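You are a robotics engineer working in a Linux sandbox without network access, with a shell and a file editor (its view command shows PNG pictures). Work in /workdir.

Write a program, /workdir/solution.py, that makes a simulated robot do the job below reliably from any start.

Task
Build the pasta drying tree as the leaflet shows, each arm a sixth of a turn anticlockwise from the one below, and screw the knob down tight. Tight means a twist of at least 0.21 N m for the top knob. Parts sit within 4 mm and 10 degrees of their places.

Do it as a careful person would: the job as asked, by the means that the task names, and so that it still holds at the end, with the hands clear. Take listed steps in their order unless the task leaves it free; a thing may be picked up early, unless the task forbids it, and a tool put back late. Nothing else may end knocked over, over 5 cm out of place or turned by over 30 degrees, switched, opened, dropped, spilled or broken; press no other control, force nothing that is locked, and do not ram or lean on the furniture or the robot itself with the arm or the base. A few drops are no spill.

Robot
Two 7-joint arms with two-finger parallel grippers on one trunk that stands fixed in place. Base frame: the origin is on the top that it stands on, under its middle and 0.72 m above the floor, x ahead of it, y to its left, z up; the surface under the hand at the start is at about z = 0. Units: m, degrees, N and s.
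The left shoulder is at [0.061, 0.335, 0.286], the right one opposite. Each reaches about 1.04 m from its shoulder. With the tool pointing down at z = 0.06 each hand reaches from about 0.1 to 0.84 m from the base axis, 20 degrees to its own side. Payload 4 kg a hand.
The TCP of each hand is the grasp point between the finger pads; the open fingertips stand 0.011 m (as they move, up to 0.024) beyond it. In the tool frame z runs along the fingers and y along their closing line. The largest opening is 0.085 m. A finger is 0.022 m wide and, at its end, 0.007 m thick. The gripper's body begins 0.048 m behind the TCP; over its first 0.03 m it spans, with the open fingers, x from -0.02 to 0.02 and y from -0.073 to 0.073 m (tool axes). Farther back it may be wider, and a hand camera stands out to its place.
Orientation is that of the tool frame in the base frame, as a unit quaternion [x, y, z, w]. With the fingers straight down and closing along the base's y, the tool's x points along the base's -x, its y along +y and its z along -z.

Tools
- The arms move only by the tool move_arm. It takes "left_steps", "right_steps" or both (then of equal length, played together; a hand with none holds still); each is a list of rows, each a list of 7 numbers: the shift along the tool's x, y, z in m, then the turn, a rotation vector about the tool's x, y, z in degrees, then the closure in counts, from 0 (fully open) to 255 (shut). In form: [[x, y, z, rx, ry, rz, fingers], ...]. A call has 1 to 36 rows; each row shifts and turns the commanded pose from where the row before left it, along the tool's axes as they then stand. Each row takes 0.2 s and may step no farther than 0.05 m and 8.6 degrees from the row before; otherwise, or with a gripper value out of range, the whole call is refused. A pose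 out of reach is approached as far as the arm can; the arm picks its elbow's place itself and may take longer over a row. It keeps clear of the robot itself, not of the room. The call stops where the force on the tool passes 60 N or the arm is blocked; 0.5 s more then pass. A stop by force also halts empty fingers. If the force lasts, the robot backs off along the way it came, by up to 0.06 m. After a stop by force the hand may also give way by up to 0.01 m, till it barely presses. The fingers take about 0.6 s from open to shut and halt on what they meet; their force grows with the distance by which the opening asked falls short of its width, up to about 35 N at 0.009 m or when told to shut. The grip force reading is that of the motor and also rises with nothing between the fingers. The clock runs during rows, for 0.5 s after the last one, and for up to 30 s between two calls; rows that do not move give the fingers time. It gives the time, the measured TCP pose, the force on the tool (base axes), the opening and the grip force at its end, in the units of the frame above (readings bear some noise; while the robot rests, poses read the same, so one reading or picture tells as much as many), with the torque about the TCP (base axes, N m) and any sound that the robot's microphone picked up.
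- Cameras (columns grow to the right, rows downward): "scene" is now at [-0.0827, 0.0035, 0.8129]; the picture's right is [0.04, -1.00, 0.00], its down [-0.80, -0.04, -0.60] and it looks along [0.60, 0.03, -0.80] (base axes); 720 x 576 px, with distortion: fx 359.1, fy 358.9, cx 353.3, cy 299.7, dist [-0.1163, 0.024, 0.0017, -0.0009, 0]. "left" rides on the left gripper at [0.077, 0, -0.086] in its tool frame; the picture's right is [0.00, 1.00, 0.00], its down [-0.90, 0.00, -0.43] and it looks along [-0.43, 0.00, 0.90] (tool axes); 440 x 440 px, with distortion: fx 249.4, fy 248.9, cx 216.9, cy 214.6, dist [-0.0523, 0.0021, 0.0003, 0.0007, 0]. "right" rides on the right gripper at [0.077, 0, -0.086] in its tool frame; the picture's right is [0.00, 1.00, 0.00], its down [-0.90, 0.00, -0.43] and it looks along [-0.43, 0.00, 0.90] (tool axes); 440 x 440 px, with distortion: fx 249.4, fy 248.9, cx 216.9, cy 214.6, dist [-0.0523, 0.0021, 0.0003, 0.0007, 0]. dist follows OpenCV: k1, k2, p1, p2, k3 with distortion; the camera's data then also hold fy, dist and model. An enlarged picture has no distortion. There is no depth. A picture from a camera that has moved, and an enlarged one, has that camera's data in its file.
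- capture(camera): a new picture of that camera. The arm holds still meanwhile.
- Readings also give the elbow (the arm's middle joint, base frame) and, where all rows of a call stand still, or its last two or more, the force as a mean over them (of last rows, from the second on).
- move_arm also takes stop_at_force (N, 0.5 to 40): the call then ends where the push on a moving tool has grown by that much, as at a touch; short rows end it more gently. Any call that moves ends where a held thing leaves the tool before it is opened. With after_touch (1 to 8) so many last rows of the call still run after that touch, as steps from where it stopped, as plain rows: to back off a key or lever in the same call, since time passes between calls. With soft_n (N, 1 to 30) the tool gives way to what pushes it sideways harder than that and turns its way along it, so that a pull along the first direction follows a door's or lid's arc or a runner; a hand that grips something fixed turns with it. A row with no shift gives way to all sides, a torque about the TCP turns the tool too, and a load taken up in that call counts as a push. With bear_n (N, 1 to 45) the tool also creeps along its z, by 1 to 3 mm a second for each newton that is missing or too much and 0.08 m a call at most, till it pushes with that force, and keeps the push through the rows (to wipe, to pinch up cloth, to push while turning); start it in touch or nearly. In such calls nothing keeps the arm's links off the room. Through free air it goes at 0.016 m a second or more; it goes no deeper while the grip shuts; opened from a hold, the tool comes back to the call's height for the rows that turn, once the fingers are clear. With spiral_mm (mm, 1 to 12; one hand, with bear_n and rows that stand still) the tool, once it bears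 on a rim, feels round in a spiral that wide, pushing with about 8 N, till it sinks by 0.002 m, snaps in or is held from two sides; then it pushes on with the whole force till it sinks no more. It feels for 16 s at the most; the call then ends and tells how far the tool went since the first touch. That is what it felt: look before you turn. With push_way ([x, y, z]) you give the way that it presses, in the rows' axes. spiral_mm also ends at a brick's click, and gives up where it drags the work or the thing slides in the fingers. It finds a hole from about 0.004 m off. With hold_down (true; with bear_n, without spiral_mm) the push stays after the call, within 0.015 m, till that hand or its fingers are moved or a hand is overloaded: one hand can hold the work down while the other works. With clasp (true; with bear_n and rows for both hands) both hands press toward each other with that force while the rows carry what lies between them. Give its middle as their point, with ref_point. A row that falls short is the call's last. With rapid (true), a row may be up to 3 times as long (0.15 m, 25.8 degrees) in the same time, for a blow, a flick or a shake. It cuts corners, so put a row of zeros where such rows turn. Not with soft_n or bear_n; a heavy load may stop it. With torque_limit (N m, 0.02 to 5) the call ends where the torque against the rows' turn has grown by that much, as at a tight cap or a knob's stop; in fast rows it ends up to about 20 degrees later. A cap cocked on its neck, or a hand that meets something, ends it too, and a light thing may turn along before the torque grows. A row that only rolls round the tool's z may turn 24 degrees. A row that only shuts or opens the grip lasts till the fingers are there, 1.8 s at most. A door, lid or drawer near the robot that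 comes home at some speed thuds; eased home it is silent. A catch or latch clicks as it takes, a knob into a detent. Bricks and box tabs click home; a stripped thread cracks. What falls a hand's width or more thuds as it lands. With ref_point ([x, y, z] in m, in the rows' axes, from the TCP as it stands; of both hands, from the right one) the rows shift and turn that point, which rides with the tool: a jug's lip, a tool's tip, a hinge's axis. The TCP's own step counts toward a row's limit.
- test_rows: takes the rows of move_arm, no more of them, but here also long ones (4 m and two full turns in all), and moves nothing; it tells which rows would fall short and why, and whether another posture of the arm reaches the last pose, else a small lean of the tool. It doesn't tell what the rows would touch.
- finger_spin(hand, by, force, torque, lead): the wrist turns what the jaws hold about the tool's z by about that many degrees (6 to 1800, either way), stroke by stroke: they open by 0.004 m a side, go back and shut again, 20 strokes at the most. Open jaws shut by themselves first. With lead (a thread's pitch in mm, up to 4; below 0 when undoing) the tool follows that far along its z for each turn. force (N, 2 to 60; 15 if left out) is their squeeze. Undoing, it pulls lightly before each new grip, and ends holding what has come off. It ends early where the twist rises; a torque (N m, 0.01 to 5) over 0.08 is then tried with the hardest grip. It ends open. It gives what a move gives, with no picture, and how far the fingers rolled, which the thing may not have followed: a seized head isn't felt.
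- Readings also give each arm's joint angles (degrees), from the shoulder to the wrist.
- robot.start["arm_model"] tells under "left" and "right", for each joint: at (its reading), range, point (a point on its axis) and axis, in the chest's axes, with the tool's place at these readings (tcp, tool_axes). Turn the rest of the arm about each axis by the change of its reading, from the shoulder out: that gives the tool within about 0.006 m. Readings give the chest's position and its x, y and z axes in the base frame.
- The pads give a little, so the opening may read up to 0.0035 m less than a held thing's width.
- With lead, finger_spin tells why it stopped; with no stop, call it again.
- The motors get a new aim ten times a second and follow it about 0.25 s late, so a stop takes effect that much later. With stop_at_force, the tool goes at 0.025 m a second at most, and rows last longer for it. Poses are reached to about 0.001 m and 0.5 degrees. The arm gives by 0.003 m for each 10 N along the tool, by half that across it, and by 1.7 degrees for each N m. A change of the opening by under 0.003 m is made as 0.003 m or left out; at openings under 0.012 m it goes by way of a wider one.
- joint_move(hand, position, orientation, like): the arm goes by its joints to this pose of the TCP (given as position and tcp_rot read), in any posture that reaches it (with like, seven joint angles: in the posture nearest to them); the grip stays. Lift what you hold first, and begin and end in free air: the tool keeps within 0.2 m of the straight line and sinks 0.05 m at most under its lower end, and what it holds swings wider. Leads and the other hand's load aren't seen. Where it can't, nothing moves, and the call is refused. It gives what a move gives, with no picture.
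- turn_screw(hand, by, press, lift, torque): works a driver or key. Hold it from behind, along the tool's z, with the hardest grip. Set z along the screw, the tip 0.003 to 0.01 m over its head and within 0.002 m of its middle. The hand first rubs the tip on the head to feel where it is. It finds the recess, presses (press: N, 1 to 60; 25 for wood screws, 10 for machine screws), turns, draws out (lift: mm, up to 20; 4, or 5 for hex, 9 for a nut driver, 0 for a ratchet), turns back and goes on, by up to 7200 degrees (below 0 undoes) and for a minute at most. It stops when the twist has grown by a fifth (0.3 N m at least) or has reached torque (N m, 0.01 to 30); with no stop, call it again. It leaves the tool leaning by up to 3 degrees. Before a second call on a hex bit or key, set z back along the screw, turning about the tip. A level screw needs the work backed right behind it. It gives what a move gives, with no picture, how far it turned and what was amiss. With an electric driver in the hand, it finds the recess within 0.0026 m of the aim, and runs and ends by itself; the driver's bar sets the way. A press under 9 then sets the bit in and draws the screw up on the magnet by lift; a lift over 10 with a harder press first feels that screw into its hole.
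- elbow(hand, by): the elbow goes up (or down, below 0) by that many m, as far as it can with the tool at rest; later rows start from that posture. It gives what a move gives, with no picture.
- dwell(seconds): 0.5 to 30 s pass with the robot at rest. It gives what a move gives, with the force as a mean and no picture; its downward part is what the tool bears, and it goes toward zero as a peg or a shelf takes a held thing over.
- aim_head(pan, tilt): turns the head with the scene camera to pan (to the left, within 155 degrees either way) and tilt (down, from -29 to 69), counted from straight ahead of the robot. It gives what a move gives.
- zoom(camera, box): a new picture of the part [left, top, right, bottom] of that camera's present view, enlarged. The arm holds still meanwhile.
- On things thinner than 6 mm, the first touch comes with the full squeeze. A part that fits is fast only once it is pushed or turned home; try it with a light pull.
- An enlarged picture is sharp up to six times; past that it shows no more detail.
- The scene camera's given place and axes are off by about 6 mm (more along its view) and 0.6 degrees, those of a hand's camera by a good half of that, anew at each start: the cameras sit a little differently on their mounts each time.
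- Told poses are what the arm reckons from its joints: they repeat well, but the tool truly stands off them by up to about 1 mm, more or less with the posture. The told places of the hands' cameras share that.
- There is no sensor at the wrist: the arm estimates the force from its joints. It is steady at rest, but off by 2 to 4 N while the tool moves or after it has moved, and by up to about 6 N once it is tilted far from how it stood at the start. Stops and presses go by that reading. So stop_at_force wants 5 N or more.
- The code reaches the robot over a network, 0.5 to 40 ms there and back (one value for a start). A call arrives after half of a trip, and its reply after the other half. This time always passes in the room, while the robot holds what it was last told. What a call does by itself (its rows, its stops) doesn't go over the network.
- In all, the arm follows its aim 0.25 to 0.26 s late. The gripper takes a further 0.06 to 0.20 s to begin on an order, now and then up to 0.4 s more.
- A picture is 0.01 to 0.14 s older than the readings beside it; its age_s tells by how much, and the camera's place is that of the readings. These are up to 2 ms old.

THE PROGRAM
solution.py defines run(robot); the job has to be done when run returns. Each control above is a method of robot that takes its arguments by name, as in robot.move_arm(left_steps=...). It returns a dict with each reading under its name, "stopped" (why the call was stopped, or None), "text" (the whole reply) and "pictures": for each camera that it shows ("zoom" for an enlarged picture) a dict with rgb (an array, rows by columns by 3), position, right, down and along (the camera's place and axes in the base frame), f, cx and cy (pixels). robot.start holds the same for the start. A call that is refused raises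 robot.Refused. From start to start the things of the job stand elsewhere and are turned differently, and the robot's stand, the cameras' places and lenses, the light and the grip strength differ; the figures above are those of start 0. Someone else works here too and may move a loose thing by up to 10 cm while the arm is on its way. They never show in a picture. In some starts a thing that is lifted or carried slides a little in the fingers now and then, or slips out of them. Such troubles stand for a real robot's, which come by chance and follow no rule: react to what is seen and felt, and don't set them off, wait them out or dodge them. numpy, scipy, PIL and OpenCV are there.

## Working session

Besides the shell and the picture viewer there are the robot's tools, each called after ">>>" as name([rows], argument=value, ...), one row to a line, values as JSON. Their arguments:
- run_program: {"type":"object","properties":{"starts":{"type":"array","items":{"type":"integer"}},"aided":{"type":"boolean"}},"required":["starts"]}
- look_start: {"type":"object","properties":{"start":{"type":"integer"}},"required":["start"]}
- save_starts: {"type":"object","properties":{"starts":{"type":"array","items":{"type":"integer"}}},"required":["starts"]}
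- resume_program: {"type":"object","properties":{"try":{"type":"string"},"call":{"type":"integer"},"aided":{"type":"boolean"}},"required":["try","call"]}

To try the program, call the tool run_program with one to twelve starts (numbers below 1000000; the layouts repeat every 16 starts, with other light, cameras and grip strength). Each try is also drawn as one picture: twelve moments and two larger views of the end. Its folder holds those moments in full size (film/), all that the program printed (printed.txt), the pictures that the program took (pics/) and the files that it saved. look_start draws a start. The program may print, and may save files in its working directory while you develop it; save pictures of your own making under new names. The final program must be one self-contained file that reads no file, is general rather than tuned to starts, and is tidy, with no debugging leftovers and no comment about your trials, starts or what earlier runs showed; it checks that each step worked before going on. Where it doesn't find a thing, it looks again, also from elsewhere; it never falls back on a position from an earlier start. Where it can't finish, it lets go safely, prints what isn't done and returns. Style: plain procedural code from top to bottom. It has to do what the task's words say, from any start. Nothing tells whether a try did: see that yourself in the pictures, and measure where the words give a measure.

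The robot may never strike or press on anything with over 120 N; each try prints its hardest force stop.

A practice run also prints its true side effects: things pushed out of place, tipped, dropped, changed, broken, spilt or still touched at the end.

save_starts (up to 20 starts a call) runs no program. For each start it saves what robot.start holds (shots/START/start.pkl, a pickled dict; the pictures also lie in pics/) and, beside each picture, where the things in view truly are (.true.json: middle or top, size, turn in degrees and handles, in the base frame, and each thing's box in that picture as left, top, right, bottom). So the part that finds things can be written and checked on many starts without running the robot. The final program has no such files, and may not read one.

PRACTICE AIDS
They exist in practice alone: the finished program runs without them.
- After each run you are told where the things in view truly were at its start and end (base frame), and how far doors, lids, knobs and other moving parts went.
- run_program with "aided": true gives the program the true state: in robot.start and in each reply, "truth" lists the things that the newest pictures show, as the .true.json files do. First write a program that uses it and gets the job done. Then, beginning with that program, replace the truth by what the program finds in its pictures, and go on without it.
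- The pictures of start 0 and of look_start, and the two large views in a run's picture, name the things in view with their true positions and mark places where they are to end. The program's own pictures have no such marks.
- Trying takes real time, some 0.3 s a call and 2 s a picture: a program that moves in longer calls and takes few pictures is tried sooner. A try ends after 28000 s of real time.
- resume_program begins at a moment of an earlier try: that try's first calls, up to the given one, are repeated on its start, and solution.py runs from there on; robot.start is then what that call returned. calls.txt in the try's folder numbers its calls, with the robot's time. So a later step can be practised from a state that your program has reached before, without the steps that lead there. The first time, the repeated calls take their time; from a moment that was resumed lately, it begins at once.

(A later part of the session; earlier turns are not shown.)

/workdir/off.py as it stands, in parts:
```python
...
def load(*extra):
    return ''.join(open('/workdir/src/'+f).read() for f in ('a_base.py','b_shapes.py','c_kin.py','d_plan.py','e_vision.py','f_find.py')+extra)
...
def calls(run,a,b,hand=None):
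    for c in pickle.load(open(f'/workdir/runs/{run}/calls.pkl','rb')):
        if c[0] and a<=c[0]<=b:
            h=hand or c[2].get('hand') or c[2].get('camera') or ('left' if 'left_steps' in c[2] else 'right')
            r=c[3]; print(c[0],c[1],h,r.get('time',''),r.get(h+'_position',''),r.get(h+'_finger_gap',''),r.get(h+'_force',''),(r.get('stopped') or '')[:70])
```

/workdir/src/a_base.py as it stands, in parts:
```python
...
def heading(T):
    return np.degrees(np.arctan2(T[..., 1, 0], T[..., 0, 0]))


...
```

```bash
cd /workdir && grep -v -e refused runs/026_start90/trace.txt | cut -c1-190
```

```text
[13 6] hover left [0.52 0.43 0.  ]
[15 6] identify #10 0.74 column [574.1 345.9  23.2] lean 90.1 head -89.9
[16 6] identify #11 0.54 spindle [599.5 412.6  21. ] lean 90.0 head -90.0
[17 6] identify #12 0.00 None 
[18 6] identify #13 0.26 arm [766.4 740.4  15. ] lean 49.2 head 176.0
[19 6] identify #14 0.48 arm [727.7 540.1  15.1] lean 59.6 head 89.3
[20 6] identify #15 0.72 knob [372.6 575.2   0. ] lean 0.0 head -10.5
[21 6] identify #16 0.71 ring [589.8 294.    7. ] lean 0.0 head 5.0
[22 6] identify #17 0.57 ring [500.8 577.5  12.3] lean 29.9 head -176.8
[23 6] identify #18 0.75 ring [656.2 409.1  15. ] lean 0.0 head -0.4
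[24 6] identify #19 0.74 ring [367.8 409.4   7. ] lean 0.0 head -102.0
[25 6] identify #20 0.62 ring [670.6 484.6  13. ] lean 36.2 head 94.4
[27 27] hover right [ 0.56 -0.17  0.  ]
[29 27] identify #22 0.78 arm [ 478.5 -157.    15. ] lean 0.0 head 1.4
[30 27] identify #23 0.75 arm [ 480.6 -242.9   15. ] lean 0.0 head 1.3
[31 27] identify #24 0.76 arm [476.6 -70.9  15. ] lean 0.0 head 1.3
[32 27] identify #25 0.74 arm [ 657.4 -109.8   15. ] lean 0.0 head -178.7
[33 27] identify #26 0.73 arm [ 659.4 -195.9   15. ] lean 0.0 head -178.7
[34 27] identify #27 0.79 arm [ 661.4 -281.8   15. ] lean 0.0 head -178.7
[36 43] hover left [0.54 0.13 0.  ]
[38 43] identify #29 0.64 foot [577.3  98.1  53. ] lean 0.0 head 19.1
[38 43] survey done
[42 50] identify #30 0.77 column [573.8 345.4  23. ] lean 90.0 head -89.9
[45 54] close_on left column grip 0 gap 0.0297 toolz [ 0.21  0.   -0.98] F [-1.2, 0.2, 1.4]
[47 55] check_load #31 left 0.94 [-12.7   8.2  61.8] lean 102.2 head 144.7
[51 61] check_load #32 left 0.84 [-12.4   9.1  62.4] lean 101.7 head 144.0
[51 61] sight_seat #32 column tip 0.78 moved [ 0.3 -0.5  0. ] lean 0.0 head 0.4 aim 0.0
[54 65] lower left rest 1.0 gap 0.0297 F [-2.0, -2.6, 6.4] 
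[57 67] look_on_tree #33 column 0.94 [ 0.5 -0.2  0. ] lean 2.1 head 0.4
[57 67] add_next_part === 1 column cpu 35
[62 75] identify #34 0.72 spindle [599.  413.5  21. ] lean 89.9 head -90.2
[65 79] close_on left spindle grip 0 gap 0.0131 toolz [ 0.03  0.23 -0.97] F [-1.4, -0.3, -1.4]
[68 81] check_load #35 left 0.77 [-11.3  11.1  63.1] lean 92.4 head 132.2
[72 88] check_load #36 left 0.70 [-11.3  10.9  62.7] lean 92.6 head 134.0
[72 88] sight_seat #36 spindle tip 0.86 moved [-0.1  0.6  0. ] lean 0.0 head 0.0 aim 0.4
[76 92] lower left rest 0.7 gap 0.0131 F [-0.3, -2.6, 4.7] 
[79 95] look_on_tree #37 spindle 0.58 [-1.4  1.7  0.6] lean 1.0 head -0.8
[79 95] add_next_part === 2 spindle cpu 37
[82 98] identify #38 0.76 arm [476.2 -71.4  15. ] lean 0.0 head 1.3
[85 102] close_on right arm grip 1 gap 0.0099 toolz [ 0.  0. -1.] F [-1.0, 1.0, 0.7]
[94 121] check_load #39 right 0.70 [98.8  0.4 19.1] lean 179.4 head 180.0
[97 125] close_on left arm grip 0 gap 0.0276 toolz [ 0.15 -0.73 -0.66] F [-1.0, -0.3, 0.3]
[100 128] check_load #40 left 0.73 [-12.8   2.4  18.8] lean 128.7 head -10.6
[100 128] hand_over done
[106 139] check_load #41 left 0.72 [-12.8   2.4  19.3] lean 128.7 head -10.9
[106 139] sight_seat #41 arm tip 0.65 moved [-0.4 -0.8  0. ] lean 0.0 head -0.0 aim 0.5
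[109 149] lower left rest -0.1 gap 0.0271 F [-1.9, 1.6, 2.8] 
[112 151] look_on_tree #42 arm 0.66 [-0.3  0.2  1.4] lean 4.7 head 0.2
[112 151] add_next_part === 3 arm cpu 40
[117 162] identify #43 0.63 ring [589.3 293.4   7. ] lean 0.0 head 8.2
[121 166] !! close_on the fingers ran into something at the ring
[123 171] hover left [0.59 0.31 0.  ]
[125 171] identify #45 0.85 ring [590.5 290.2   7. ] lean 0.0 head 4.7
[126 171] identify #46 0.74 ring [660.  401.6  15. ] lean 0.0 head 1.7
[126 171] survey done
[129 178] identify #47 0.76 ring [659.5 401.2  15. ] lean 0.0 head 0.2
[132 182] close_on left ring grip 0 gap 0.0248 toolz [ 0.22 -0.76 -0.62] F [-1.4, -2.0, 0.6]
[135 184] check_load #48 left 0.58 [-2.8 13.3 18.7] lean 125.7 head -76.5
[138 188] check_load #49 left 0.61 [-2.8 12.2 17.9] lean 128.2 head -78.1
[138 188] sight_seat #49 ring tip 0.55 moved [-0.3  0.6  0. ] lean 0.0 head 0.0 aim 0.0
[141 197] lower left rest 0.0 gap 0.0248 F [-3.5, -1.2, 3.9] 
[144 199] look_on_tree #50 ring 0.74 [-0.1  1.1  0.9] lean 3.3 head 0.9
[144 199] add_next_part === 4 ring cpu 46
[147 203] identify #51 0.75 arm [ 657.5 -110.1   15. ] lean 0.0 head -178.7
[150 208] close_on right arm grip 1 gap 0.0099 toolz [-0.  0. -1.] F [-2.4, -1.6, 1.1]
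[161 234] check_load #52 right 0.71 [100.   -1.6  19.1] lean 177.0 head -0.9
[164 238] close_on left arm grip 0 gap 0.0281 toolz [-0.11 -0.83 -0.55] F [-1.7, -0.7, -2.3]
[167 241] check_load #53 left 0.60 [ 12.7   0.4 -18.4] lean 51.8 head 178.0
[167 241] hand_over done
[175 259] check_load #54 left 0.74 [12.7 -0.4 18. ] lean 128.6 head 179.0
[175 259] sight_seat #54 arm tip 0.53 moved [ 0.2 -0.1  0. ] lean 0.0 head 0.0 aim 0.9
[178 267] lower left rest 0.1 gap 0.0281 F [-3.1, -2.8, 5.1] 
[181 270] look_on_tree #55 arm 0.63 [ 1.5 -0.2  2.9] lean 5.8 head -0.3
[181 270] add_next_part === 5 arm cpu 50
[185 276] identify #56 0.78 ring [368.2 409.7   7. ] lean 0.0 head 3.1
[188 281] !! close_on the fingers ran into something at the ring
[190 286] hover left [0.38 0.42 0.  ]
[192 286] identify #58 0.88 ring [367.5 410.1   7. ] lean 0.0 head 0.3
[192 286] survey done
[195 293] identify #59 0.67 ring [673.7 480.5  11.8] lean 26.2 head 94.6
[199 298] close_on left ring grip 0 gap 0.0232 toolz [ 0.44 -0.01 -0.9 ] F [0.2, -0.5, -0.6]
[201 299] check_load #60 left 0.61 [ 2.  13.9 19. ] lean 126.4 head -95.5
[204 305] check_load #61 left 0.59 [ 0.6 14.5 19.2] lean 125.4 head -92.5
[204 305] sight_seat #61 ring tip 0.57 moved [3.4 1.4 0. ] lean 0.0 head 0.0 aim 0.0
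[208 315] lower left rest -0.9 gap 0.0232 F [-1.9, -4.3, 3.6] 
[211 317] look_on_tree #62 ring 0.69 [-2.1  0.3  1.5] lean 5.1 head -1.6
[211 317] add_next_part === 6 ring cpu 54
[214 323] identify #63 0.75 arm [ 478.1 -157.2   15. ] lean 0.0 head 1.3
[217 327] close_on right arm grip 1 gap 0.0099 toolz [ 0.  0. -1.] F [-1.6, -1.4, -0.4]
[228 351] check_load #64 right 0.35 [ 64.4   7.8 -21.4] lean 141.3 head -170.8
[228 351] !! hand_over the arm has shifted in the fingers
[229 352] survey done
[237 377] check_load #65 right 0.31 [ 64.4   7.8 -21.4] lean 141.3 head -170.8
[237 377] !! hand_over the arm can't be made out in the other hand
[238 378] survey done
[244 399] check_load #66 right 0.25 [ 64.4   7.8 -21.4] lean 141.3 head -170.8
[244 399] !! hand_over the arm can't be made out in the other hand
[245 400] survey done
[250 416] STOP joint_move stopped (right hand): the held thing left the tool; the commanded pose is now the measured one
[250 418] !! travel a move was stopped (stopped (right hand): the held thing left the tool; the commanded pose is now the measured one)
[253 424] hover right [ 0.4  -0.02  0.  ]
[255 424] identify #68 0.67 arm [478.6 -66.   16. ] lean 3.6 head 131.0
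[255 424] survey done
[255 424] survey done
[260 437] identify #69 0.70 arm [479.5 -59.4  16.2] lean 3.7 head 132.7
[265 445] !! close_on the fingers did not close on the arm
[270 458] hover right [ 0.47 -0.05  0.  ]
[272 458] identify #71 0.67 arm [484.5 -75.6  16. ] lean 3.5 head 129.3
[272 458] survey done
[276 470] identify #72 0.00 None 
[276 470] !! pick the arm is not where it was
[279 481] hover right [ 0.65 -0.2   0.  ]
[281 481] identify #74 0.70 arm [ 492.9 -275.8   15. ] lean 0.0 head 4.9
[282 481] identify #75 0.77 arm [ 676.8 -302.9   15. ] lean 0.0 head -175.6
[283 481] identify #76 0.81 arm [ 668.4 -218.    15. ] lean 0.0 head -175.5
[283 481] survey done
[286 492] identify #77 0.70 arm [ 492.7 -275.    15. ] lean 0.1 head 4.9
[289 496] close_on right arm grip 1 gap 0.0099 toolz [-0. -0. -1.] F [-1.3, -0.8, -1.1]
[298 514] check_load #78 right 0.73 [125.    1.6  19.8] lean 176.2 head -0.3
[301 518] close_on left arm grip 0 gap 0.0276 toolz [ 0.5  -0.77 -0.39] F [-1.2, -1.8, 0.4]
[304 520] check_load #79 left 0.65 [ 13.    2.8 -18.3] lean 52.1 head -171.6
[304 520] hand_over done
[314 538] check_load #80 left 0.74 [13.  -2.9 19. ] lean 128.8 head 170.1
[314 538] sight_seat #80 arm tip 0.56 moved [ 0.6 -0.4  0. ] lean 0.0 head -0.0 aim 0.2
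[319 547] lower left rest -0.0 gap 0.0276 F [-2.5, -1.3, 3.8] 
[322 549] look_on_tree #81 arm 0.63 [2.1 2.2 3. ] lean 5.3 head -0.2
[322 549] add_next_part === 7 arm cpu 95
[326 556] identify #82 0.81 ring [500.9 572.3   7. ] lean 0.0 head -143.4
[326 556] !! pick the ring lies otherwise than it seemed
[326 556] survey done
[329 560] identify #83 0.51 ring [500.5 575.   11.6] lean 25.1 head -35.3
[329 560] !! pick the ring lies otherwise than it seemed
[329 560] survey done
[334 572] identify #84 0.83 ring [500.4 573.2   7. ] lean 0.0 head -148.9
[334 572] !! pick the ring lies otherwise than it seemed
[334 572] survey done
[339 583] identify #85 0.55 ring [501.2 575.1  11.7] lean 25.8 head -19.0
[339 583] !! pick the ring lies otherwise than it seemed
[339 583] survey done
[339 583] survey done
[344 594] identify #86 0.81 ring [501.2 573.5   7. ] lean 0.0 head 15.1
[344 594] !! pick the ring lies otherwise than it seemed
[344 594] survey done
[349 604] identify #87 0.55 ring [500.8 572.7   7. ] lean 0.0 head 0.9
[353 609] !! close_on the fingers ran into something at the ring
[357 619] hover left [0.5  0.56 0.  ]
[359 619] identify #89 0.79 knob [373.  573.3   0. ] lean 0.0 head 2.4
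[360 619] identify #90 0.87 ring [500.6 575.5   7. ] lean 0.0 head 155.5
[360 619] survey done
[363 632] identify #91 0.65 ring [589.7 289.4   7. ] lean 0.0 head 0.5
[366 636] close_on left ring grip 0 gap 0.0244 toolz [-0.14 -0.77 -0.62] F [-1.3, -2.7, 3.0]
[368 637] check_load #92 left 0.64 [ 2.3 13.7 18.6] lean 125.7 head -99.1
[371 642] check_load #93 left 0.59 [ 2.1 13.3 18.3] lean 126.0 head -100.7
[371 642] sight_seat #93 ring tip 0.52 moved [-1.3  1.9  0. ] lean 0.0 head 0.0 aim 0.0
[374 649] lower left rest -0.3 gap 0.0244 F [-2.8, -2.7, 4.3] 
[377 651] look_on_tree #94 ring 0.78 [-0.6 -0.9  1.3] lean 5.0 head 3.0
[377 651] add_next_part === 8 ring cpu 105
[382 660] identify #95 0.75 arm [ 677.8 -302.    15. ] lean 0.0 head -175.6
[386 666] close_on right arm grip 0 gap 0.0276 toolz [ 0.72  0.33 -0.62] F [2.8, 0.6, -1.5]
[388 668] check_load #96 right 0.80 [11.   3.5 17.8] lean 128.3 head -159.5
[393 678] check_load #97 right 0.76 [10.7  3.5 18. ] lean 127.9 head -160.1
[393 678] sight_seat #97 arm tip 0.60 moved [ 0.4 -1.3  0. ] lean 0.0 head -0.0 aim 0.1
[396 685] lower right rest -0.2 gap 0.0276 F [1.1, -1.3, 1.4] 
[399 688] look_on_tree #98 arm 0.72 [2.7 4.1 1.1] lean 4.3 head -0.4
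[399 688] add_next_part === 9 arm cpu 107
[407 703] identify #99 0.61 ring [368.4 409.2   7. ] lean 0.0 head 6.1
[410 708] close_on left ring grip 0 gap 0.0237 toolz [-0.76  0.2  -0.62] F [-1.6, -1.7, 0.3]
[412 709] check_load #100 left 0.67 [16.4 -2.9 18.6] lean 125.6 head 166.1
[417 723] check_load #101 left 0.63 [15.  -2.5 17.6] lean 127.4 head 165.4
[417 723] sight_seat #101 ring tip 0.49 moved [3.2 3.4 0. ] lean 0.0 head 0.0 aim 0.0
[422 730] lower left rest 0.8 gap 0.0232 F [-1.0, 0.0, 2.8] 
[425 732] look_on_tree #102 ring 0.74 [1.  1.5 0.3] lean 4.1 head 2.7
[425 732] add_next_part === 10 ring cpu 111
[437 760] identify #103 0.80 arm [487.3 -73.1   7. ] lean 0.0 head 130.7
[437 760] !! pick the arm lies otherwise than it seemed
[437 760] survey done
[442 771] identify #104 0.71 arm [487.5 -72.6   7. ] lean 0.0 head 130.7
[445 775] close_on right arm grip 1 gap 0.0099 toolz [ 0.  0. -1.] F [-1.8, -0.3, 0.1]
[458 803] check_load #105 right 0.74 [60.6 -0.5 20.7] lean 179.4 head 180.0
[461 807] close_on left arm grip 0 gap 0.0276 toolz [ 0.65 -0.76  0.04] F [-1.6, -2.8, 0.9]
[464 810] check_load #106 left 0.69 [-13.9   1.8 -19.2] lean 52.7 head -10.4
[464 810] hand_over done
[472 824] check_load #107 left 0.76 [-13.6  -2.5  19.4] lean 128.8 head 10.2
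[472 824] sight_seat #107 arm tip 0.57 moved [ 0.4 -0.2  0. ] lean 0.0 head 0.0 aim 0.1
[475 829] lower left rest 0.5 gap 0.0276 F [-1.1, -4.8, 5.1] 
[478 833] look_on_tree #108 arm 0.63 [-0.4 -0.1  2.8] lean 2.8 head -0.6
[478 833] add_next_part === 11 arm cpu 122
[484 845] identify #109 0.52 ring [500.7 578.8  11.5] lean 24.0 head -6.7
[484 845] !! pick the ring lies otherwise than it seemed
[484 845] survey done
[489 856] identify #110 0.84 ring [500.5 577.1   7. ] lean 0.0 head -165.4
[489 856] !! pick the ring lies otherwise than it seemed
[489 856] survey done
[494 868] identify #111 0.57 ring [501.1 579.3  11.7] lean 25.8 head -12.5
[494 868] !! pick the ring lies otherwise than it seemed
[494 868] survey done
[499 879] identify #112 0.79 ring [501.5 577.3   7. ] lean 0.0 head -10.3
[499 879] !! pick the ring lies otherwise than it seemed
[499 879] survey done
[499 879] survey done
[504 890] identify #113 0.55 ring [500.7 579.7   7. ] lean 0.0 head -31.5
[507 895] close_on left ring grip 0 gap 0.0232 toolz [-0.06  0.79 -0.62] F [0.8, 1.0, -1.9]
[509 896] check_load #114 left 0.60 [ 7.9 -8.9 19.4] lean 125.7 head 128.1
[513 904] check_load #115 left 0.66 [ 6.6 -8.4 18.2] lean 127.4 head 126.2
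[513 904] sight_seat #115 ring tip 0.58 moved [0.9 0.4 0. ] lean 0.0 head 0.0 aim 0.0
[516 908] lower left rest 0.2 gap 0.0232 F [-0.1, 1.0, 2.3] 
[519 911] look_on_tree #116 ring 0.76 [-0.4 -0.3  1. ] lean 4.0 head 1.8
[519 911] add_next_part === 12 ring cpu 129
[522 916] identify #117 0.77 arm [ 668.  -217.1   15. ] lean 0.0 head -175.3
[525 920] close_on right arm grip 1 gap 0.0099 toolz [-0.  0. -1.] F [-1.2, -0.6, 1.0]
[532 937] check_load #118 right 0.74 [101.9   1.3  19. ] lean 179.5 head 0.1
[535 941] close_on left arm grip 0 gap 0.0276 toolz [ 0.6  -0.45 -0.67] F [0.3, -1.0, -0.7]
[538 944] check_load #119 left 0.76 [-12.5   2.6  19.9] lean 128.4 head -9.9
[538 944] hand_over done
[543 955] check_load #120 left 0.74 [-12.2   3.   20.6] lean 128.3 head -10.4
[543 955] sight_seat #120 arm tip 0.57 moved [-0.4  0.   0. ] lean 0.0 head -0.0 aim -0.3
[546 960] lower left rest -0.1 gap 0.0276 F [-0.9, -1.3, 3.7] 
[549 963] look_on_tree #121 arm 0.81 [-0.3  0.1  2. ] lean 3.9 head -0.1
[549 963] add_next_part === 13 arm cpu 133
[553 968] identify #122 0.71 knob [365.8 573.2   3.7] lean 17.4 head 132.2
[556 973] close_on left knob grip 0 gap 0.0315 toolz [-0.29 -0.04 -0.95] F [-1.8, -0.6, 0.0]
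[558 974] check_load #123 left 0.85 [-1.9 -2.4 32.1] lean 162.9 head -132.1
[565 990] check_load #124 left 0.97 [-1.  -2.9 30.8] lean 159.5 head -131.8
[569 995] close_on right knob grip 1 gap 0.0315 toolz [ 0.28  0.92 -0.28] F [-0.3, 0.0, -0.3]
[572 997] check_load #125 right 0.87 [-3.1 15.3 24. ] lean 69.4 head 100.2
[572 997] hand_over done
[578 1010] check_load #126 right 0.85 [-3.  15.2 24.7] lean 69.6 head 98.5
[581 1015] close_on left knob grip 0 gap 0.0315 toolz [ 0.56 -0.62 -0.55] F [-0.7, -1.9, -0.8]
[584 1018] check_load #127 left 0.88 [-0.2 -0.1 37.5] lean 179.1 head -167.8
[584 1018] hand_over done
[591 1033] check_load #128 left 0.85 [-0.2  0.  37.4] lean 179.1 head -165.8
[591 1033] sight_seat #128 knob tip 0.43 moved [ 0.7 -0.3  0. ] lean 0.0 head -0.0 aim 0.0
[594 1036] lower left rest 6.1 gap 0.0315 F [-1.2, 0.5, 0.1] stopped in row 5 (left hand): the force on the tool changed 
[594 1036] add_next_part === 14 knob cpu 139
[595 1100] spin_knob 1080 0.25 ['fingers rolled: 820.0', 'strokes: 6']
[596 1162] spin_knob 1080 0.25 ['fingers rolled: 730.0', 'strokes: 5']
[597 1162] STOP finger_spin the twist at the wrist rose to the torque asked for
[597 1230] spin_knob 1080 0.25 ['fingers rolled: 689.0', 'strokes: 6', 'stopped: the twist at the wrist rose to the torque asked for']
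[598 1230] STOP finger_spin the twist at the wrist rose to the torque asked for
[598 1242] spin_knob 90 0.31 ['fingers rolled: 17.0', 'strokes: 2', 'stopped: the twist at the wrist rose to the torque asked for']
[601 1245] look_on_tree #129 knob 0.92 [-0.7 -0.  -0.2] lean 0.5 head -0.3
[603 1248] hover left [0.58 0.1  0.33]
[604 1248] arm_offsets #130 [7.3 6.6 0.6 4.7]
[607 1251] look_on_tree #131 knob 0.91 [-0.9  0.2 -0.1] lean 0.4 head 0.5
[611 1257] close_on left knob grip 0 gap 0.0313 toolz [-0.  0. -1.] F [-2.9, -0.2, -0.9]
[616 1264] hover left [0.58 0.1  0.33]
[617 1264] arm_offsets #132 [ 4.   2.9 -3.4  1.2]
```

View /workdir/runs/026_start90/film.png

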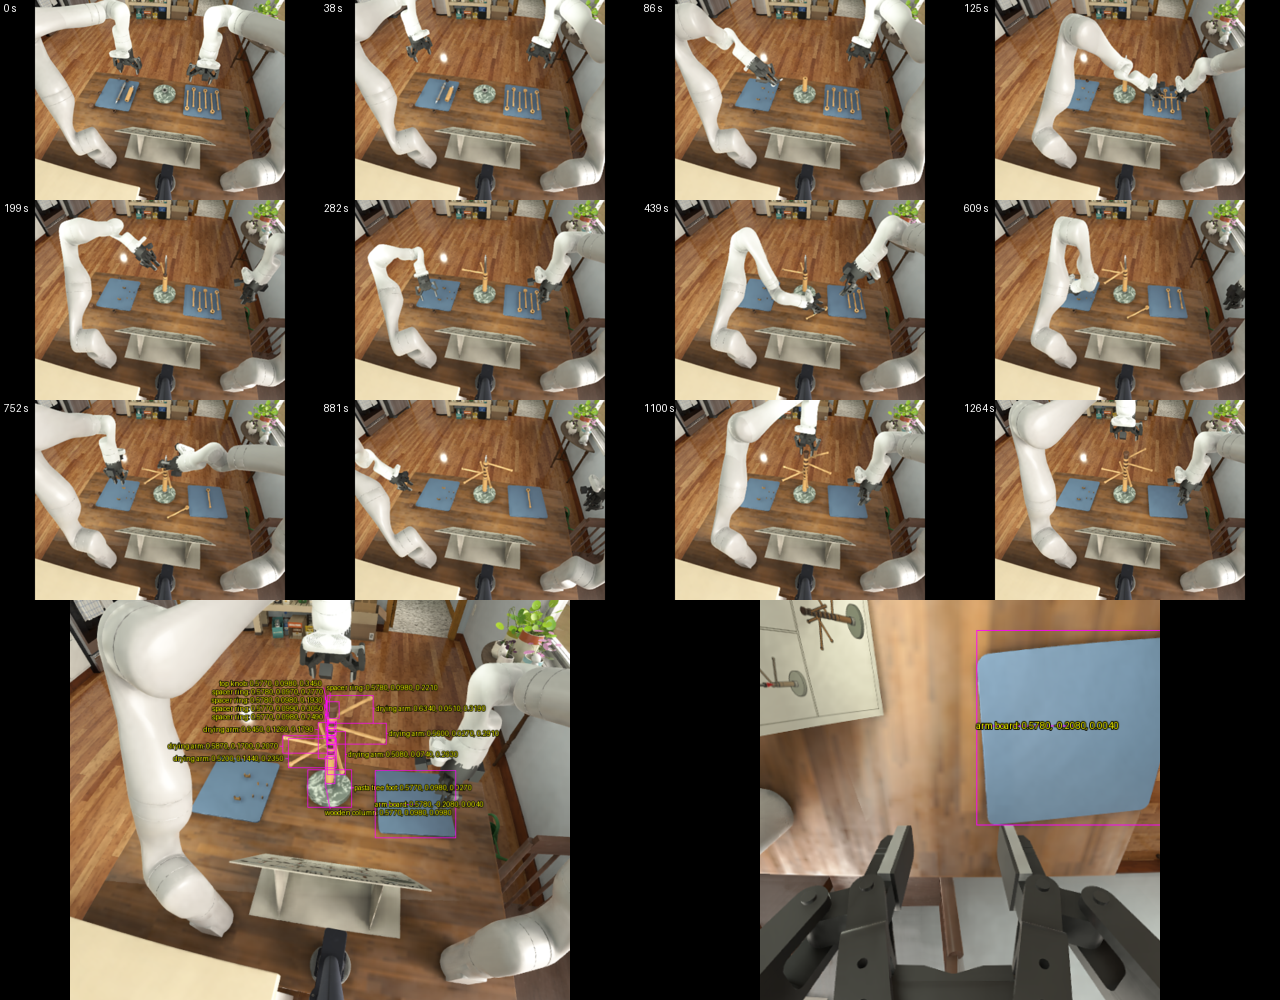

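```bash
cd /workdir && cat lv2.py && cat > tmp/q1.py <<'EOF'
import sys; sys.path.insert(0,'/workdir')
from off import *
exec(load('g_job.py','h_top.py'))
np.set_printoptions(precision=4,suppress=True,linewidth=200)
run='026_start90'
last=None
S=pickle.load(open(f'runs/{run}/states.pkl','rb'))
for c in sorted(S):
    w=pickle.loads(S[c])[0]
    if 'mats' in w:
        s=[(T[:2,3].round(4).tolist(),round(heading(T),1)) for T in w['mats']]
        if s!=last: print(c,s); last=s
calls(run,115,123); calls(run,184,190); calls(run,258,267); calls(run,349,355)
EOF
python3 tmp/q1.py; python3 lv2.py 4 0.7 026_start90:43 026_start90:44 026_start90:56 026_start90:57 026_start90:69 026_start90:70 026_start90:87 026_start90:88
```

```text
# lv2.py cols scale run:id ... ; draws fits (kind None -> given kind by @kind)
import sys,pickle
from lv import *
ims=[];lab=[];C={}
for a in sys.argv[3:]:
    a,_,kd=a.partition('@'); r,i=a.split(':')
    if r not in C: C[r]=pickle.load(open(f'runs/{r}/log.pkl','rb'))
    l=C[r][int(i)]; im=l['rgb'].copy(); t=a[4:]
    for k,f in enumerate(l['fits']):
        kk=f['kind'] or kd
        if kk and kk!='-' and kd!='-' and f['T'] is not None: draw(l,kk,f['T'],im,[(255,0,0),(0,255,0),(255,0,255)][k%3]); t+=' %s %.2f'%(kk[:3],f['score'])
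    ims.append(im); lab.append(t)
mont(ims,int(sys.argv[1]),'tmp/a.png',float(sys.argv[2]),lab)
11 [([0.516, 0.432], np.float64(0.0)), ([0.564, -0.168], np.float64(0.0))]
14 [([0.5253, 0.4395], np.float64(0.0)), ([0.564, -0.168], np.float64(0.0))]
28 [([0.5253, 0.4395], np.float64(0.0)), ([0.5687, -0.177], np.float64(1.3))]
124 [([0.5285, 0.431], np.float64(0.2)), ([0.5687, -0.177], np.float64(1.3))]
191 [([0.5253, 0.43], np.float64(0.8)), ([0.5687, -0.177], np.float64(1.3))]
280 [([0.5253, 0.43], np.float64(0.8)), ([0.5772, -0.2075], np.float64(6.4))]
358 [([0.5277, 0.4345], np.float64(0.1)), ([0.5772, -0.2075], np.float64(6.4))]
115 joint_move left 158.5 [0.5973, 0.2194, 0.2262] 0.0407 [-1.3, -1.2, -1.6] 
116 joint_move left 161.5 [0.5639, 0.3654, 0.0742] 0.0407 [-0.7, -2.1, 0.2] 
117 zoom left     
118 move_arm left 163.0 [0.578, 0.3228, 0.0398] 0.0407 [-2.6, -0.5, -0.9] 
119 move_arm left 163.7 [0.5782, 0.3232, 0.0404] 0.0407 [-2.9, -0.7, -1.1] 
120 move_arm left 165.3 [0.5867, 0.3043, 0.0303] 0.0412 [-3.2, -2.4, 7.3] 
121 move_arm left 166.2 [0.5619, 0.3658, 0.0694] 0.0407 [0.4, -2.8, -1.8] 
122 move_arm left 167.6 [0.5629, 0.3661, 0.0692] 0.0849 [-0.2, -3.6, -2.1] 
123 joint_move left 170.6 [0.6111, 0.3208, 0.3304] 0.0849 [-1.3, -1.5, -0.9] 
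184 joint_move left 275.8 [0.4313, 0.4505, 0.0754] 0.0416 [-1.1, -1.8, -0.2] 
185 zoom left     
186 move_arm left 278.2 [0.3956, 0.4268, 0.0404] 0.0416 [-1.5, -2.9, 0.0] 
187 move_arm left 279.9 [0.3821, 0.4181, 0.0305] 0.0416 [-2.1, -2.6, 5.4] stopped in row 1 (left hand): the force on the tool changed by as much
188 move_arm left 280.9 [0.4321, 0.4515, 0.0732] 0.0416 [-1.4, -0.8, 0.7] 
189 move_arm left 282.2 [0.4321, 0.4513, 0.0734] 0.0851 [-1.7, -0.5, 0.9] 
190 joint_move left 285.9 [0.3786, 0.4458, 0.3302] 0.0851 [-1.8, -0.1, -2.4] 
258 joint_move left 433.4 [0.4344, 0.1915, 0.2184] 0.0444 [-1.8, 0.5, 0.1] 
259 joint_move left 437.2 [0.4478, 0.0063, 0.0797] 0.0444 [-1.0, -1.2, -1.0] 
260 zoom left     
261 move_arm left 438.6 [0.4654, -0.0296, 0.0475] 0.0444 [-2.3, -1.7, 0.4] 
262 move_arm left 440.2 [0.4732, -0.0472, 0.0331] 0.0444 [-1.4, -0.8, 1.0] 
263 move_arm left 441.3 [0.4731, -0.0473, 0.0354] 0.0 [-3.2, 0.4, 5.1] 
264 move_arm left 443.0 [0.473, -0.0472, 0.0355] 0.0444 [-2.4, -1.0, 1.1] 
265 move_arm left 444.7 [0.4495, 0.0054, 0.0787] 0.0444 [-2.2, -2.0, 0.2] 
266 move_arm right 445.7 [0.4008, -0.1025, 0.3202] 0.0851 [-1.8, -0.7, -0.9] 
267 joint_move right 449.5 [0.4303, -0.1274, 0.3204] 0.0851 [-0.8, 0.4, -0.7] 
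349 zoom left     
350 move_arm left 605.1 [0.4914, 0.542, 0.0409] 0.0407 [1.3, 0.6, -0.6] 
351 move_arm left 605.8 [0.4917, 0.5416, 0.0408] 0.0407 [1.4, -0.5, -1.4] 
352 move_arm left 607.7 [0.4985, 0.5597, 0.0298] 0.0407 [-0.7, 1.5, 0.3] stopped in row 1 (left hand): the force on the tool changed by as much
353 move_arm left 608.6 [0.4826, 0.5002, 0.074] 0.0407 [0.2, 1.4, -1.2] 
354 move_arm left 610.1 [0.4824, 0.5001, 0.0745] 0.0851 [-0.1, 1.7, -1.2] 
355 joint_move left 612.6 [0.6502, 0.4334, 0.0908] 0.0851 [-0.8, 1.8, -2.1] 
```

View /workdir/tmp/a.png

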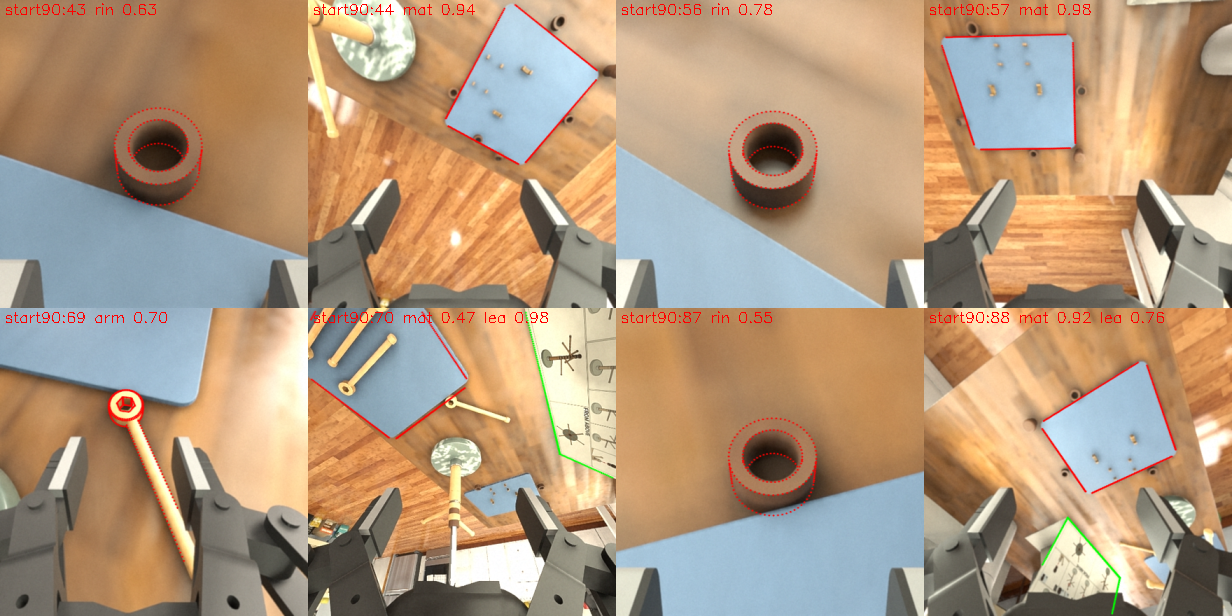

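```bash
cd /workdir && cat > tmp/q1.py <<'EOF'
import sys; sys.path.insert(0,'/workdir')
from off import *
run='026_start90'
calls(run,211,256)
EOF
python3 tmp/q1.py; python3 lv2.py 4 0.7 026_start90:63 026_start90:64 026_start90:65 026_start90:66 026_start90:67 026_start90:68 026_start90:51 026_start90:73; ls runs/026_start90 runs/026_start90/film
```

```text
211 zoom left     
212 move_arm right 317.9 [0.398, -0.2105, 0.2599] 0.0265 [-0.7, -1.0, -2.1] 
213 joint_move right 322.6 [0.5785, -0.1545, 0.115] 0.0265 [-0.1, 0.8, 0.6] 
214 zoom right     
215 move_arm right 324.1 [0.5785, -0.1549, 0.0601] 0.0265 [0.2, 0.4, -0.7] 
216 move_arm right 325.6 [0.5771, -0.1557, 0.0357] 0.0265 [-0.2, -1.3, 0.1] 
217 move_arm right 326.8 [0.5783, -0.1554, 0.0355] 0.0099 [-1.6, -1.4, -0.4] 
218 move_arm right 328.1 [0.5776, -0.1555, 0.1262] 0.0099 [-2.1, 1.0, -2.5] 
219 joint_move left 331.5 [0.4516, 0.5124, 0.2303] 0.0324 [-0.5, -1.2, -0.7] 
220 joint_move left 334.2 [0.1245, 0.6898, 0.2603] 0.0324 [-1.2, -1.4, -0.9] 
221 joint_move right 336.4 [0.4769, 0.0222, 0.1025] 0.0099 [-1.9, -2.9, -0.1] 
222 joint_move right 338.5 [0.3967, 0.1645, 0.1393] 0.0099 [-1.5, 0.0, 3.0] 
223 joint_move right 340.7 [0.3604, 0.2676, 0.1992] 0.0099 [-0.6, -0.6, 3.3] 
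224 joint_move right 342.7 [0.3684, 0.3376, 0.2361] 0.0099 [-1.6, 0.7, 4.0] 
225 joint_move right 345.4 [0.3729, 0.4846, 0.2239] 0.0099 [0.3, -1.5, 2.5] 
226 move_arm left 347.1 [0.1245, 0.6898, 0.2603] 0.0444 [-1.2, -1.5, -1.0] 
227 joint_move left 350.9 [0.3678, 0.5787, 0.2045] 0.0444 [-0.9, 0.6, -1.0] 
228 zoom left     
229 move_arm right 352.1 [0.3731, 0.4844, 0.2239] 0.0099 [0.1, -1.1, 2.7] 
230 joint_move left 359.5 [0.2563, 0.6143, 0.1762] 0.0444 [-2.2, -1.4, -1.4] 
231 joint_move left 361.4 [0.1275, 0.6989, 0.2577] 0.0444 [-1.0, -0.6, -1.3] 
232 joint_move right 365.3 [0.4519, 0.4669, 0.1568] 0.0099 [-1.9, 0.3, -1.1] 
233 joint_move right 371.5 [0.5697, 0.314, 0.1194] 0.0097 [2.5, 0.8, -2.6] 
234 move_arm left 372.6 [0.1277, 0.6988, 0.2572] 0.0265 [-0.9, -0.7, -0.9] 
235 joint_move left 375.0 [0.3692, 0.5958, 0.1461] 0.0265 [-3.0, 0.3, -1.4] 
236 joint_move left 377.2 [0.5485, 0.424, 0.1789] 0.0265 [-0.8, -1.7, -1.1] 
237 zoom left     
238 move_arm right 378.3 [0.5695, 0.3141, 0.1197] 0.0097 [2.5, 0.8, -2.3] 
239 joint_move left 386.9 [0.4378, 0.5546, 0.1872] 0.0265 [-0.8, -1.0, -1.7] 
240 joint_move left 389.7 [0.2982, 0.7456, 0.263] 0.0265 [-1.4, -0.9, -1.2] 
241 joint_move right 392.5 [0.4619, 0.4103, 0.1448] 0.0097 [2.6, -0.4, -2.1] 
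242 move_arm left 393.2 [0.2985, 0.7453, 0.2628] 0.0265 [-1.5, -1.0, -1.2] 
243 joint_move left 398.9 [0.4694, 0.4845, 0.2392] 0.0265 [-2.3, -0.4, 1.9] 
244 zoom left     
245 move_arm right 400.0 [0.4622, 0.4102, 0.1445] 0.0097 [2.6, -0.4, -2.1] 
246 joint_move left 408.2 [0.429, 0.643, 0.2607] 0.0265 [-0.6, -0.9, -0.2] 
247 joint_move right 410.5 [0.5129, 0.3958, 0.2126] 0.0099 [0.7, 0.7, -1.8] 
248 joint_move right 412.2 [0.5063, 0.3403, 0.2271] 0.0099 [2.3, 0.7, 0.1] 
249 joint_move right 415.7 [0.386, 0.0565, 0.1595] 0.0099 [-0.5, -0.9, -0.8] 
250 joint_move right 418.1 [0.4013, -0.0196, 0.1028] 0.0 [-0.9, 0.0, -0.7] stopped (right hand): the held thing left the tool; the commanded pose
251 move_arm right 418.8 [0.4004, -0.0176, 0.1036] 0.0 [-1.0, -2.4, -0.2] 
252 move_arm right 420.4 [0.4005, -0.0176, 0.1037] 0.0851 [-0.9, -2.6, 0.0] 
253 joint_move right 424.1 [0.4008, -0.1027, 0.3206] 0.0851 [-2.0, -0.5, -0.6] 
254 zoom right     
255 zoom right     
256 move_arm left 427.9 [0.429, 0.6428, 0.2604] 0.0444 [-0.8, -1.2, -0.6] 
runs/026_start90:
calls.pkl
calls.txt
film
film.png
log.pkl
pics
printed.txt
solution.py
states.pkl
trace.txt

runs/026_start90/film:
00_0s.png
01_38s.png
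02_86s.png
03_125s.png
04_199s.png
05_282s.png
06_439s.png
07_609s.png
08_752s.png
09_881s.png
10_1100s.png
11_1264s.png
```

View /workdir/tmp/a.png

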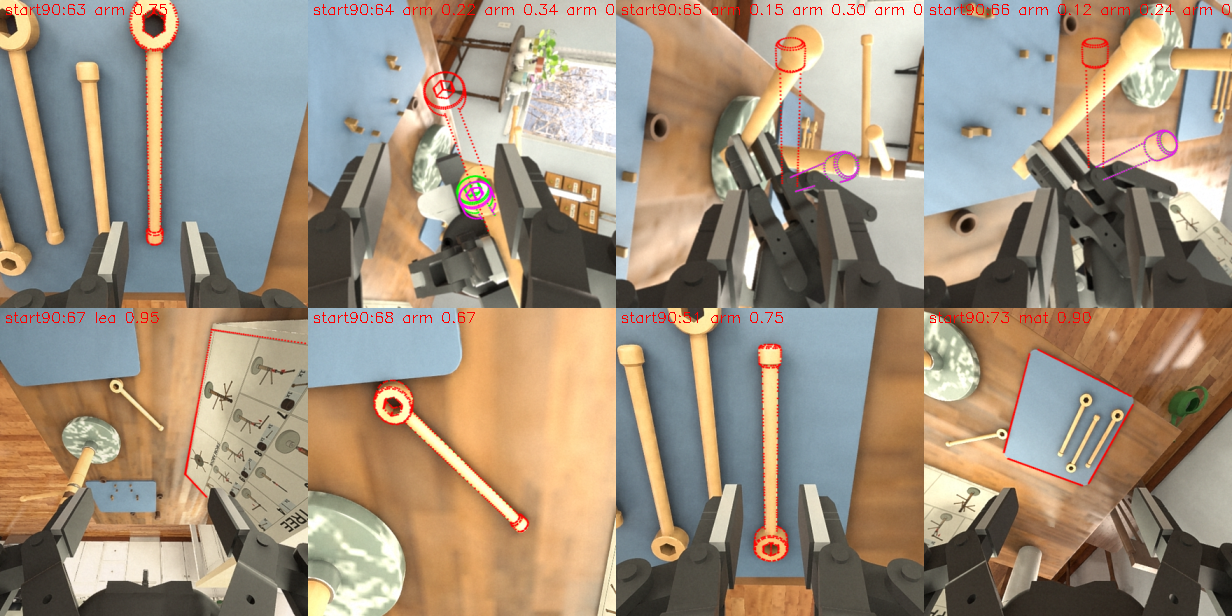

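```bash
cd /workdir && for s in 95 80 84 86; do echo == $s; grep -v refused runs/026_start$s/trace.txt | grep -B4 -A5 '!!' | cut -c1-160; done
```

```text
== 95
[213 316] sight_seat #63 arm tip 0.57 moved [-0.1 -1.8  0. ] lean 0.0 head 0.0 aim -0.0
[216 323] lower left rest 0.2 gap 0.0273 F [0.1, 0.2, 7.5] 
[219 326] look_on_tree #64 arm 0.67 [1.1 1.4 1.8] lean 5.3 head 0.5
[219 326] add_next_part === 7 arm cpu 58
[220 327] !! travel no clear way for the arm
[222 330] hover left [0.5  0.49 0.  ]
[224 330] identify #66 0.68 ring [558.9 515.3  15. ] lean 0.0 head -19.8
[225 330] identify #67 0.79 ring [395.  515.1  15. ] lean 0.0 head -6.4
[226 330] identify #68 0.83 ring [508.4 482.1  15. ] lean 0.0 head 1.2
[228 338] hover left [0.52 0.34 0.  ]
== 80
[122 172] add_next_part === 4 ring cpu 43
[125 177] identify #48 0.76 arm [ 629.4 -132.8   15. ] lean 0.0 head 176.6
[128 181] close_on right arm grip 1 gap 0.0101 toolz [ 0.  0. -1.] F [0.7, 0.4, 0.3]
[142 223] check_load #49 right 0.68 [43.2 -4.3 18.7] lean 178.6 head -6.3
[142 223] !! hand_over the arm has shifted in the fingers
[143 224] survey done
[149 245] check_load #50 right 0.50 [45.2 -5.8 18.4] lean 172.9 head -6.1
[152 249] close_on left arm grip 0 gap 0.0271 toolz [ 0.31 -0.79 -0.53] F [-0.1, 0.9, 0.2]
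[155 252] check_load #51 left 0.54 [-12.2   4.6 -22.5] lean 47.1 head -17.0
[155 252] hand_over done
--
[191 312] add_next_part === 6 ring cpu 53
[194 316] identify #58 0.75 arm [ 447.1 -165.2   15. ] lean 0.0 head -3.3
[197 320] close_on right arm grip 1 gap 0.0101 toolz [ 0.  0. -1.] F [0.8, -1.1, -0.4]
[203 332] STOP joint_move stopped (right hand): the held thing left the tool; the commanded pose is now the measured one
[203 334] !! travel a move was stopped (stopped (right hand): the held thing left the tool; the commanded pose is now the measured one)
[206 339] hover right [ 0.53 -0.14  0.  ]
[208 339] identify #60 0.76 arm [ 624.5 -218.7   15. ] lean 0.0 head 176.6
[209 339] identify #61 0.79 arm [ 472.7 -139.3   15. ] lean 0.0 head -0.4
[210 339] identify #62 0.74 arm [ 442.4 -251.1   15. ] lean 0.0 head -3.4
[210 339] survey done
== 84
[364 560] close_on left arm grip 0 gap 0.0275 toolz [ 0.01 -0.73 -0.68] F [0.7, 0.9, 2.1]
[367 562] check_load #87 left 0.82 [ 11.6   3.9 -18. ] lean 52.3 head -160.9
[367 562] hand_over done
[368 562] STOP joint_move stopped (left hand): the held thing left the tool; the commanded pose is now the measured one
[368 566] !! travel a move was stopped (stopped (left hand): the held thing left the tool; the commanded pose is now the measured one)
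[369 567] survey done
[376 580] check_load #88 left 0.26 [11.6 -3.9 18. ] lean 127.7 head 160.9
[376 580] !! sight_seat the arm has shifted in the fingers
[377 581] survey done
[379 582] check_load #89 left 0.24 [11.6 -3.9 18. ] lean 127.7 head 160.9
[379 582] !! sight_seat the arm has shifted in the fingers
[380 583] survey done
[382 584] check_load #90 left 0.24 [11.6 -3.9 18. ] lean 127.7 head 160.9
[382 584] !! sight_seat the arm has shifted in the fingers
[383 585] survey done
[387 599] SOUND heard: thud []
[388 602] put_down done
[395 620] hover right [ 0.52 -0.18  0.  ]
[397 620] identify #92 0.75 arm [ 617.5 -286.6   15. ] lean 0.1 head 144.7
== 86
[203 310] add_next_part === 6 ring cpu 70
[206 314] identify #77 0.71 arm [ 376.3 -337.9   15.2] lean 0.1 head 0.1
[210 319] close_on right arm grip 1 gap 0.0099 toolz [-0.  0. -1.] F [0.4, -0.8, 1.2]
[211 319] STOP move_arm stopped in row 3 (right hand): the held thing left the tool; the commanded pose is now the measured one
[211 320] !! settle a move was stopped (stopped in row 3 (right hand): the held thing left the tool; the commanded pose is now the measured one)
[214 325] hover right [ 0.48 -0.34  0.  ]
[216 325] identify #79 0.75 arm [ 555.9 -380.9   15. ] lean 0.0 head 180.0
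[217 325] identify #80 0.72 arm [ 385.9 -323.6   15. ] lean 0.0 head -2.9
[217 325] survey done
[220 333] identify #81 0.75 arm [ 556.8 -380.8   15. ] lean 0.0 head -179.9
--
[414 660] close_on right knob grip 0 gap 0.0312 toolz [-0.11  0.92 -0.36] F [-0.1, -1.6, 3.1]
[417 663] check_load #113 right 0.82 [-0.3  0.2 37.1] lean 179.8 head -1.8
[417 663] hand_over done
[425 684] check_load #114 right 0.60 [-4.4  1.5 34.1] lean 173.4 head 4.5
[425 684] !! sight_seat the knob has shifted in the fingers
[426 685] survey done
[434 703] check_load #115 right 0.78 [-0.8 -0.6 35.1] lean 173.9 head 5.7
[437 708] close_on left knob grip 1 gap 0.0316 toolz [ 0.65 -0.72 -0.25] F [-2.7, -2.5, 3.8]
[440 711] check_load #116 left 0.83 [ -2.3 -17.3  25.6] lean 69.4 head -97.2
[440 711] hand_over done
[448 732] check_load #117 left 0.88 [ -2.7 -16.7  25.5] lean 69.6 head -100.4
[448 732] !! hand_over the knob has shifted in the fingers
[449 732] survey done
[458 751] check_load #118 left 0.90 [ -1.9 -16.7  26. ] lean 69.2 head -99.0
[461 755] close_on right knob grip 0 gap 0.0316 toolz [-0.1   0.78 -0.62] F [1.3, -1.2, 3.2]
[464 757] check_load #119 right 0.84 [-0.5  0.3 30. ] lean 179.6 head -10.0
[464 757] hand_over done
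```

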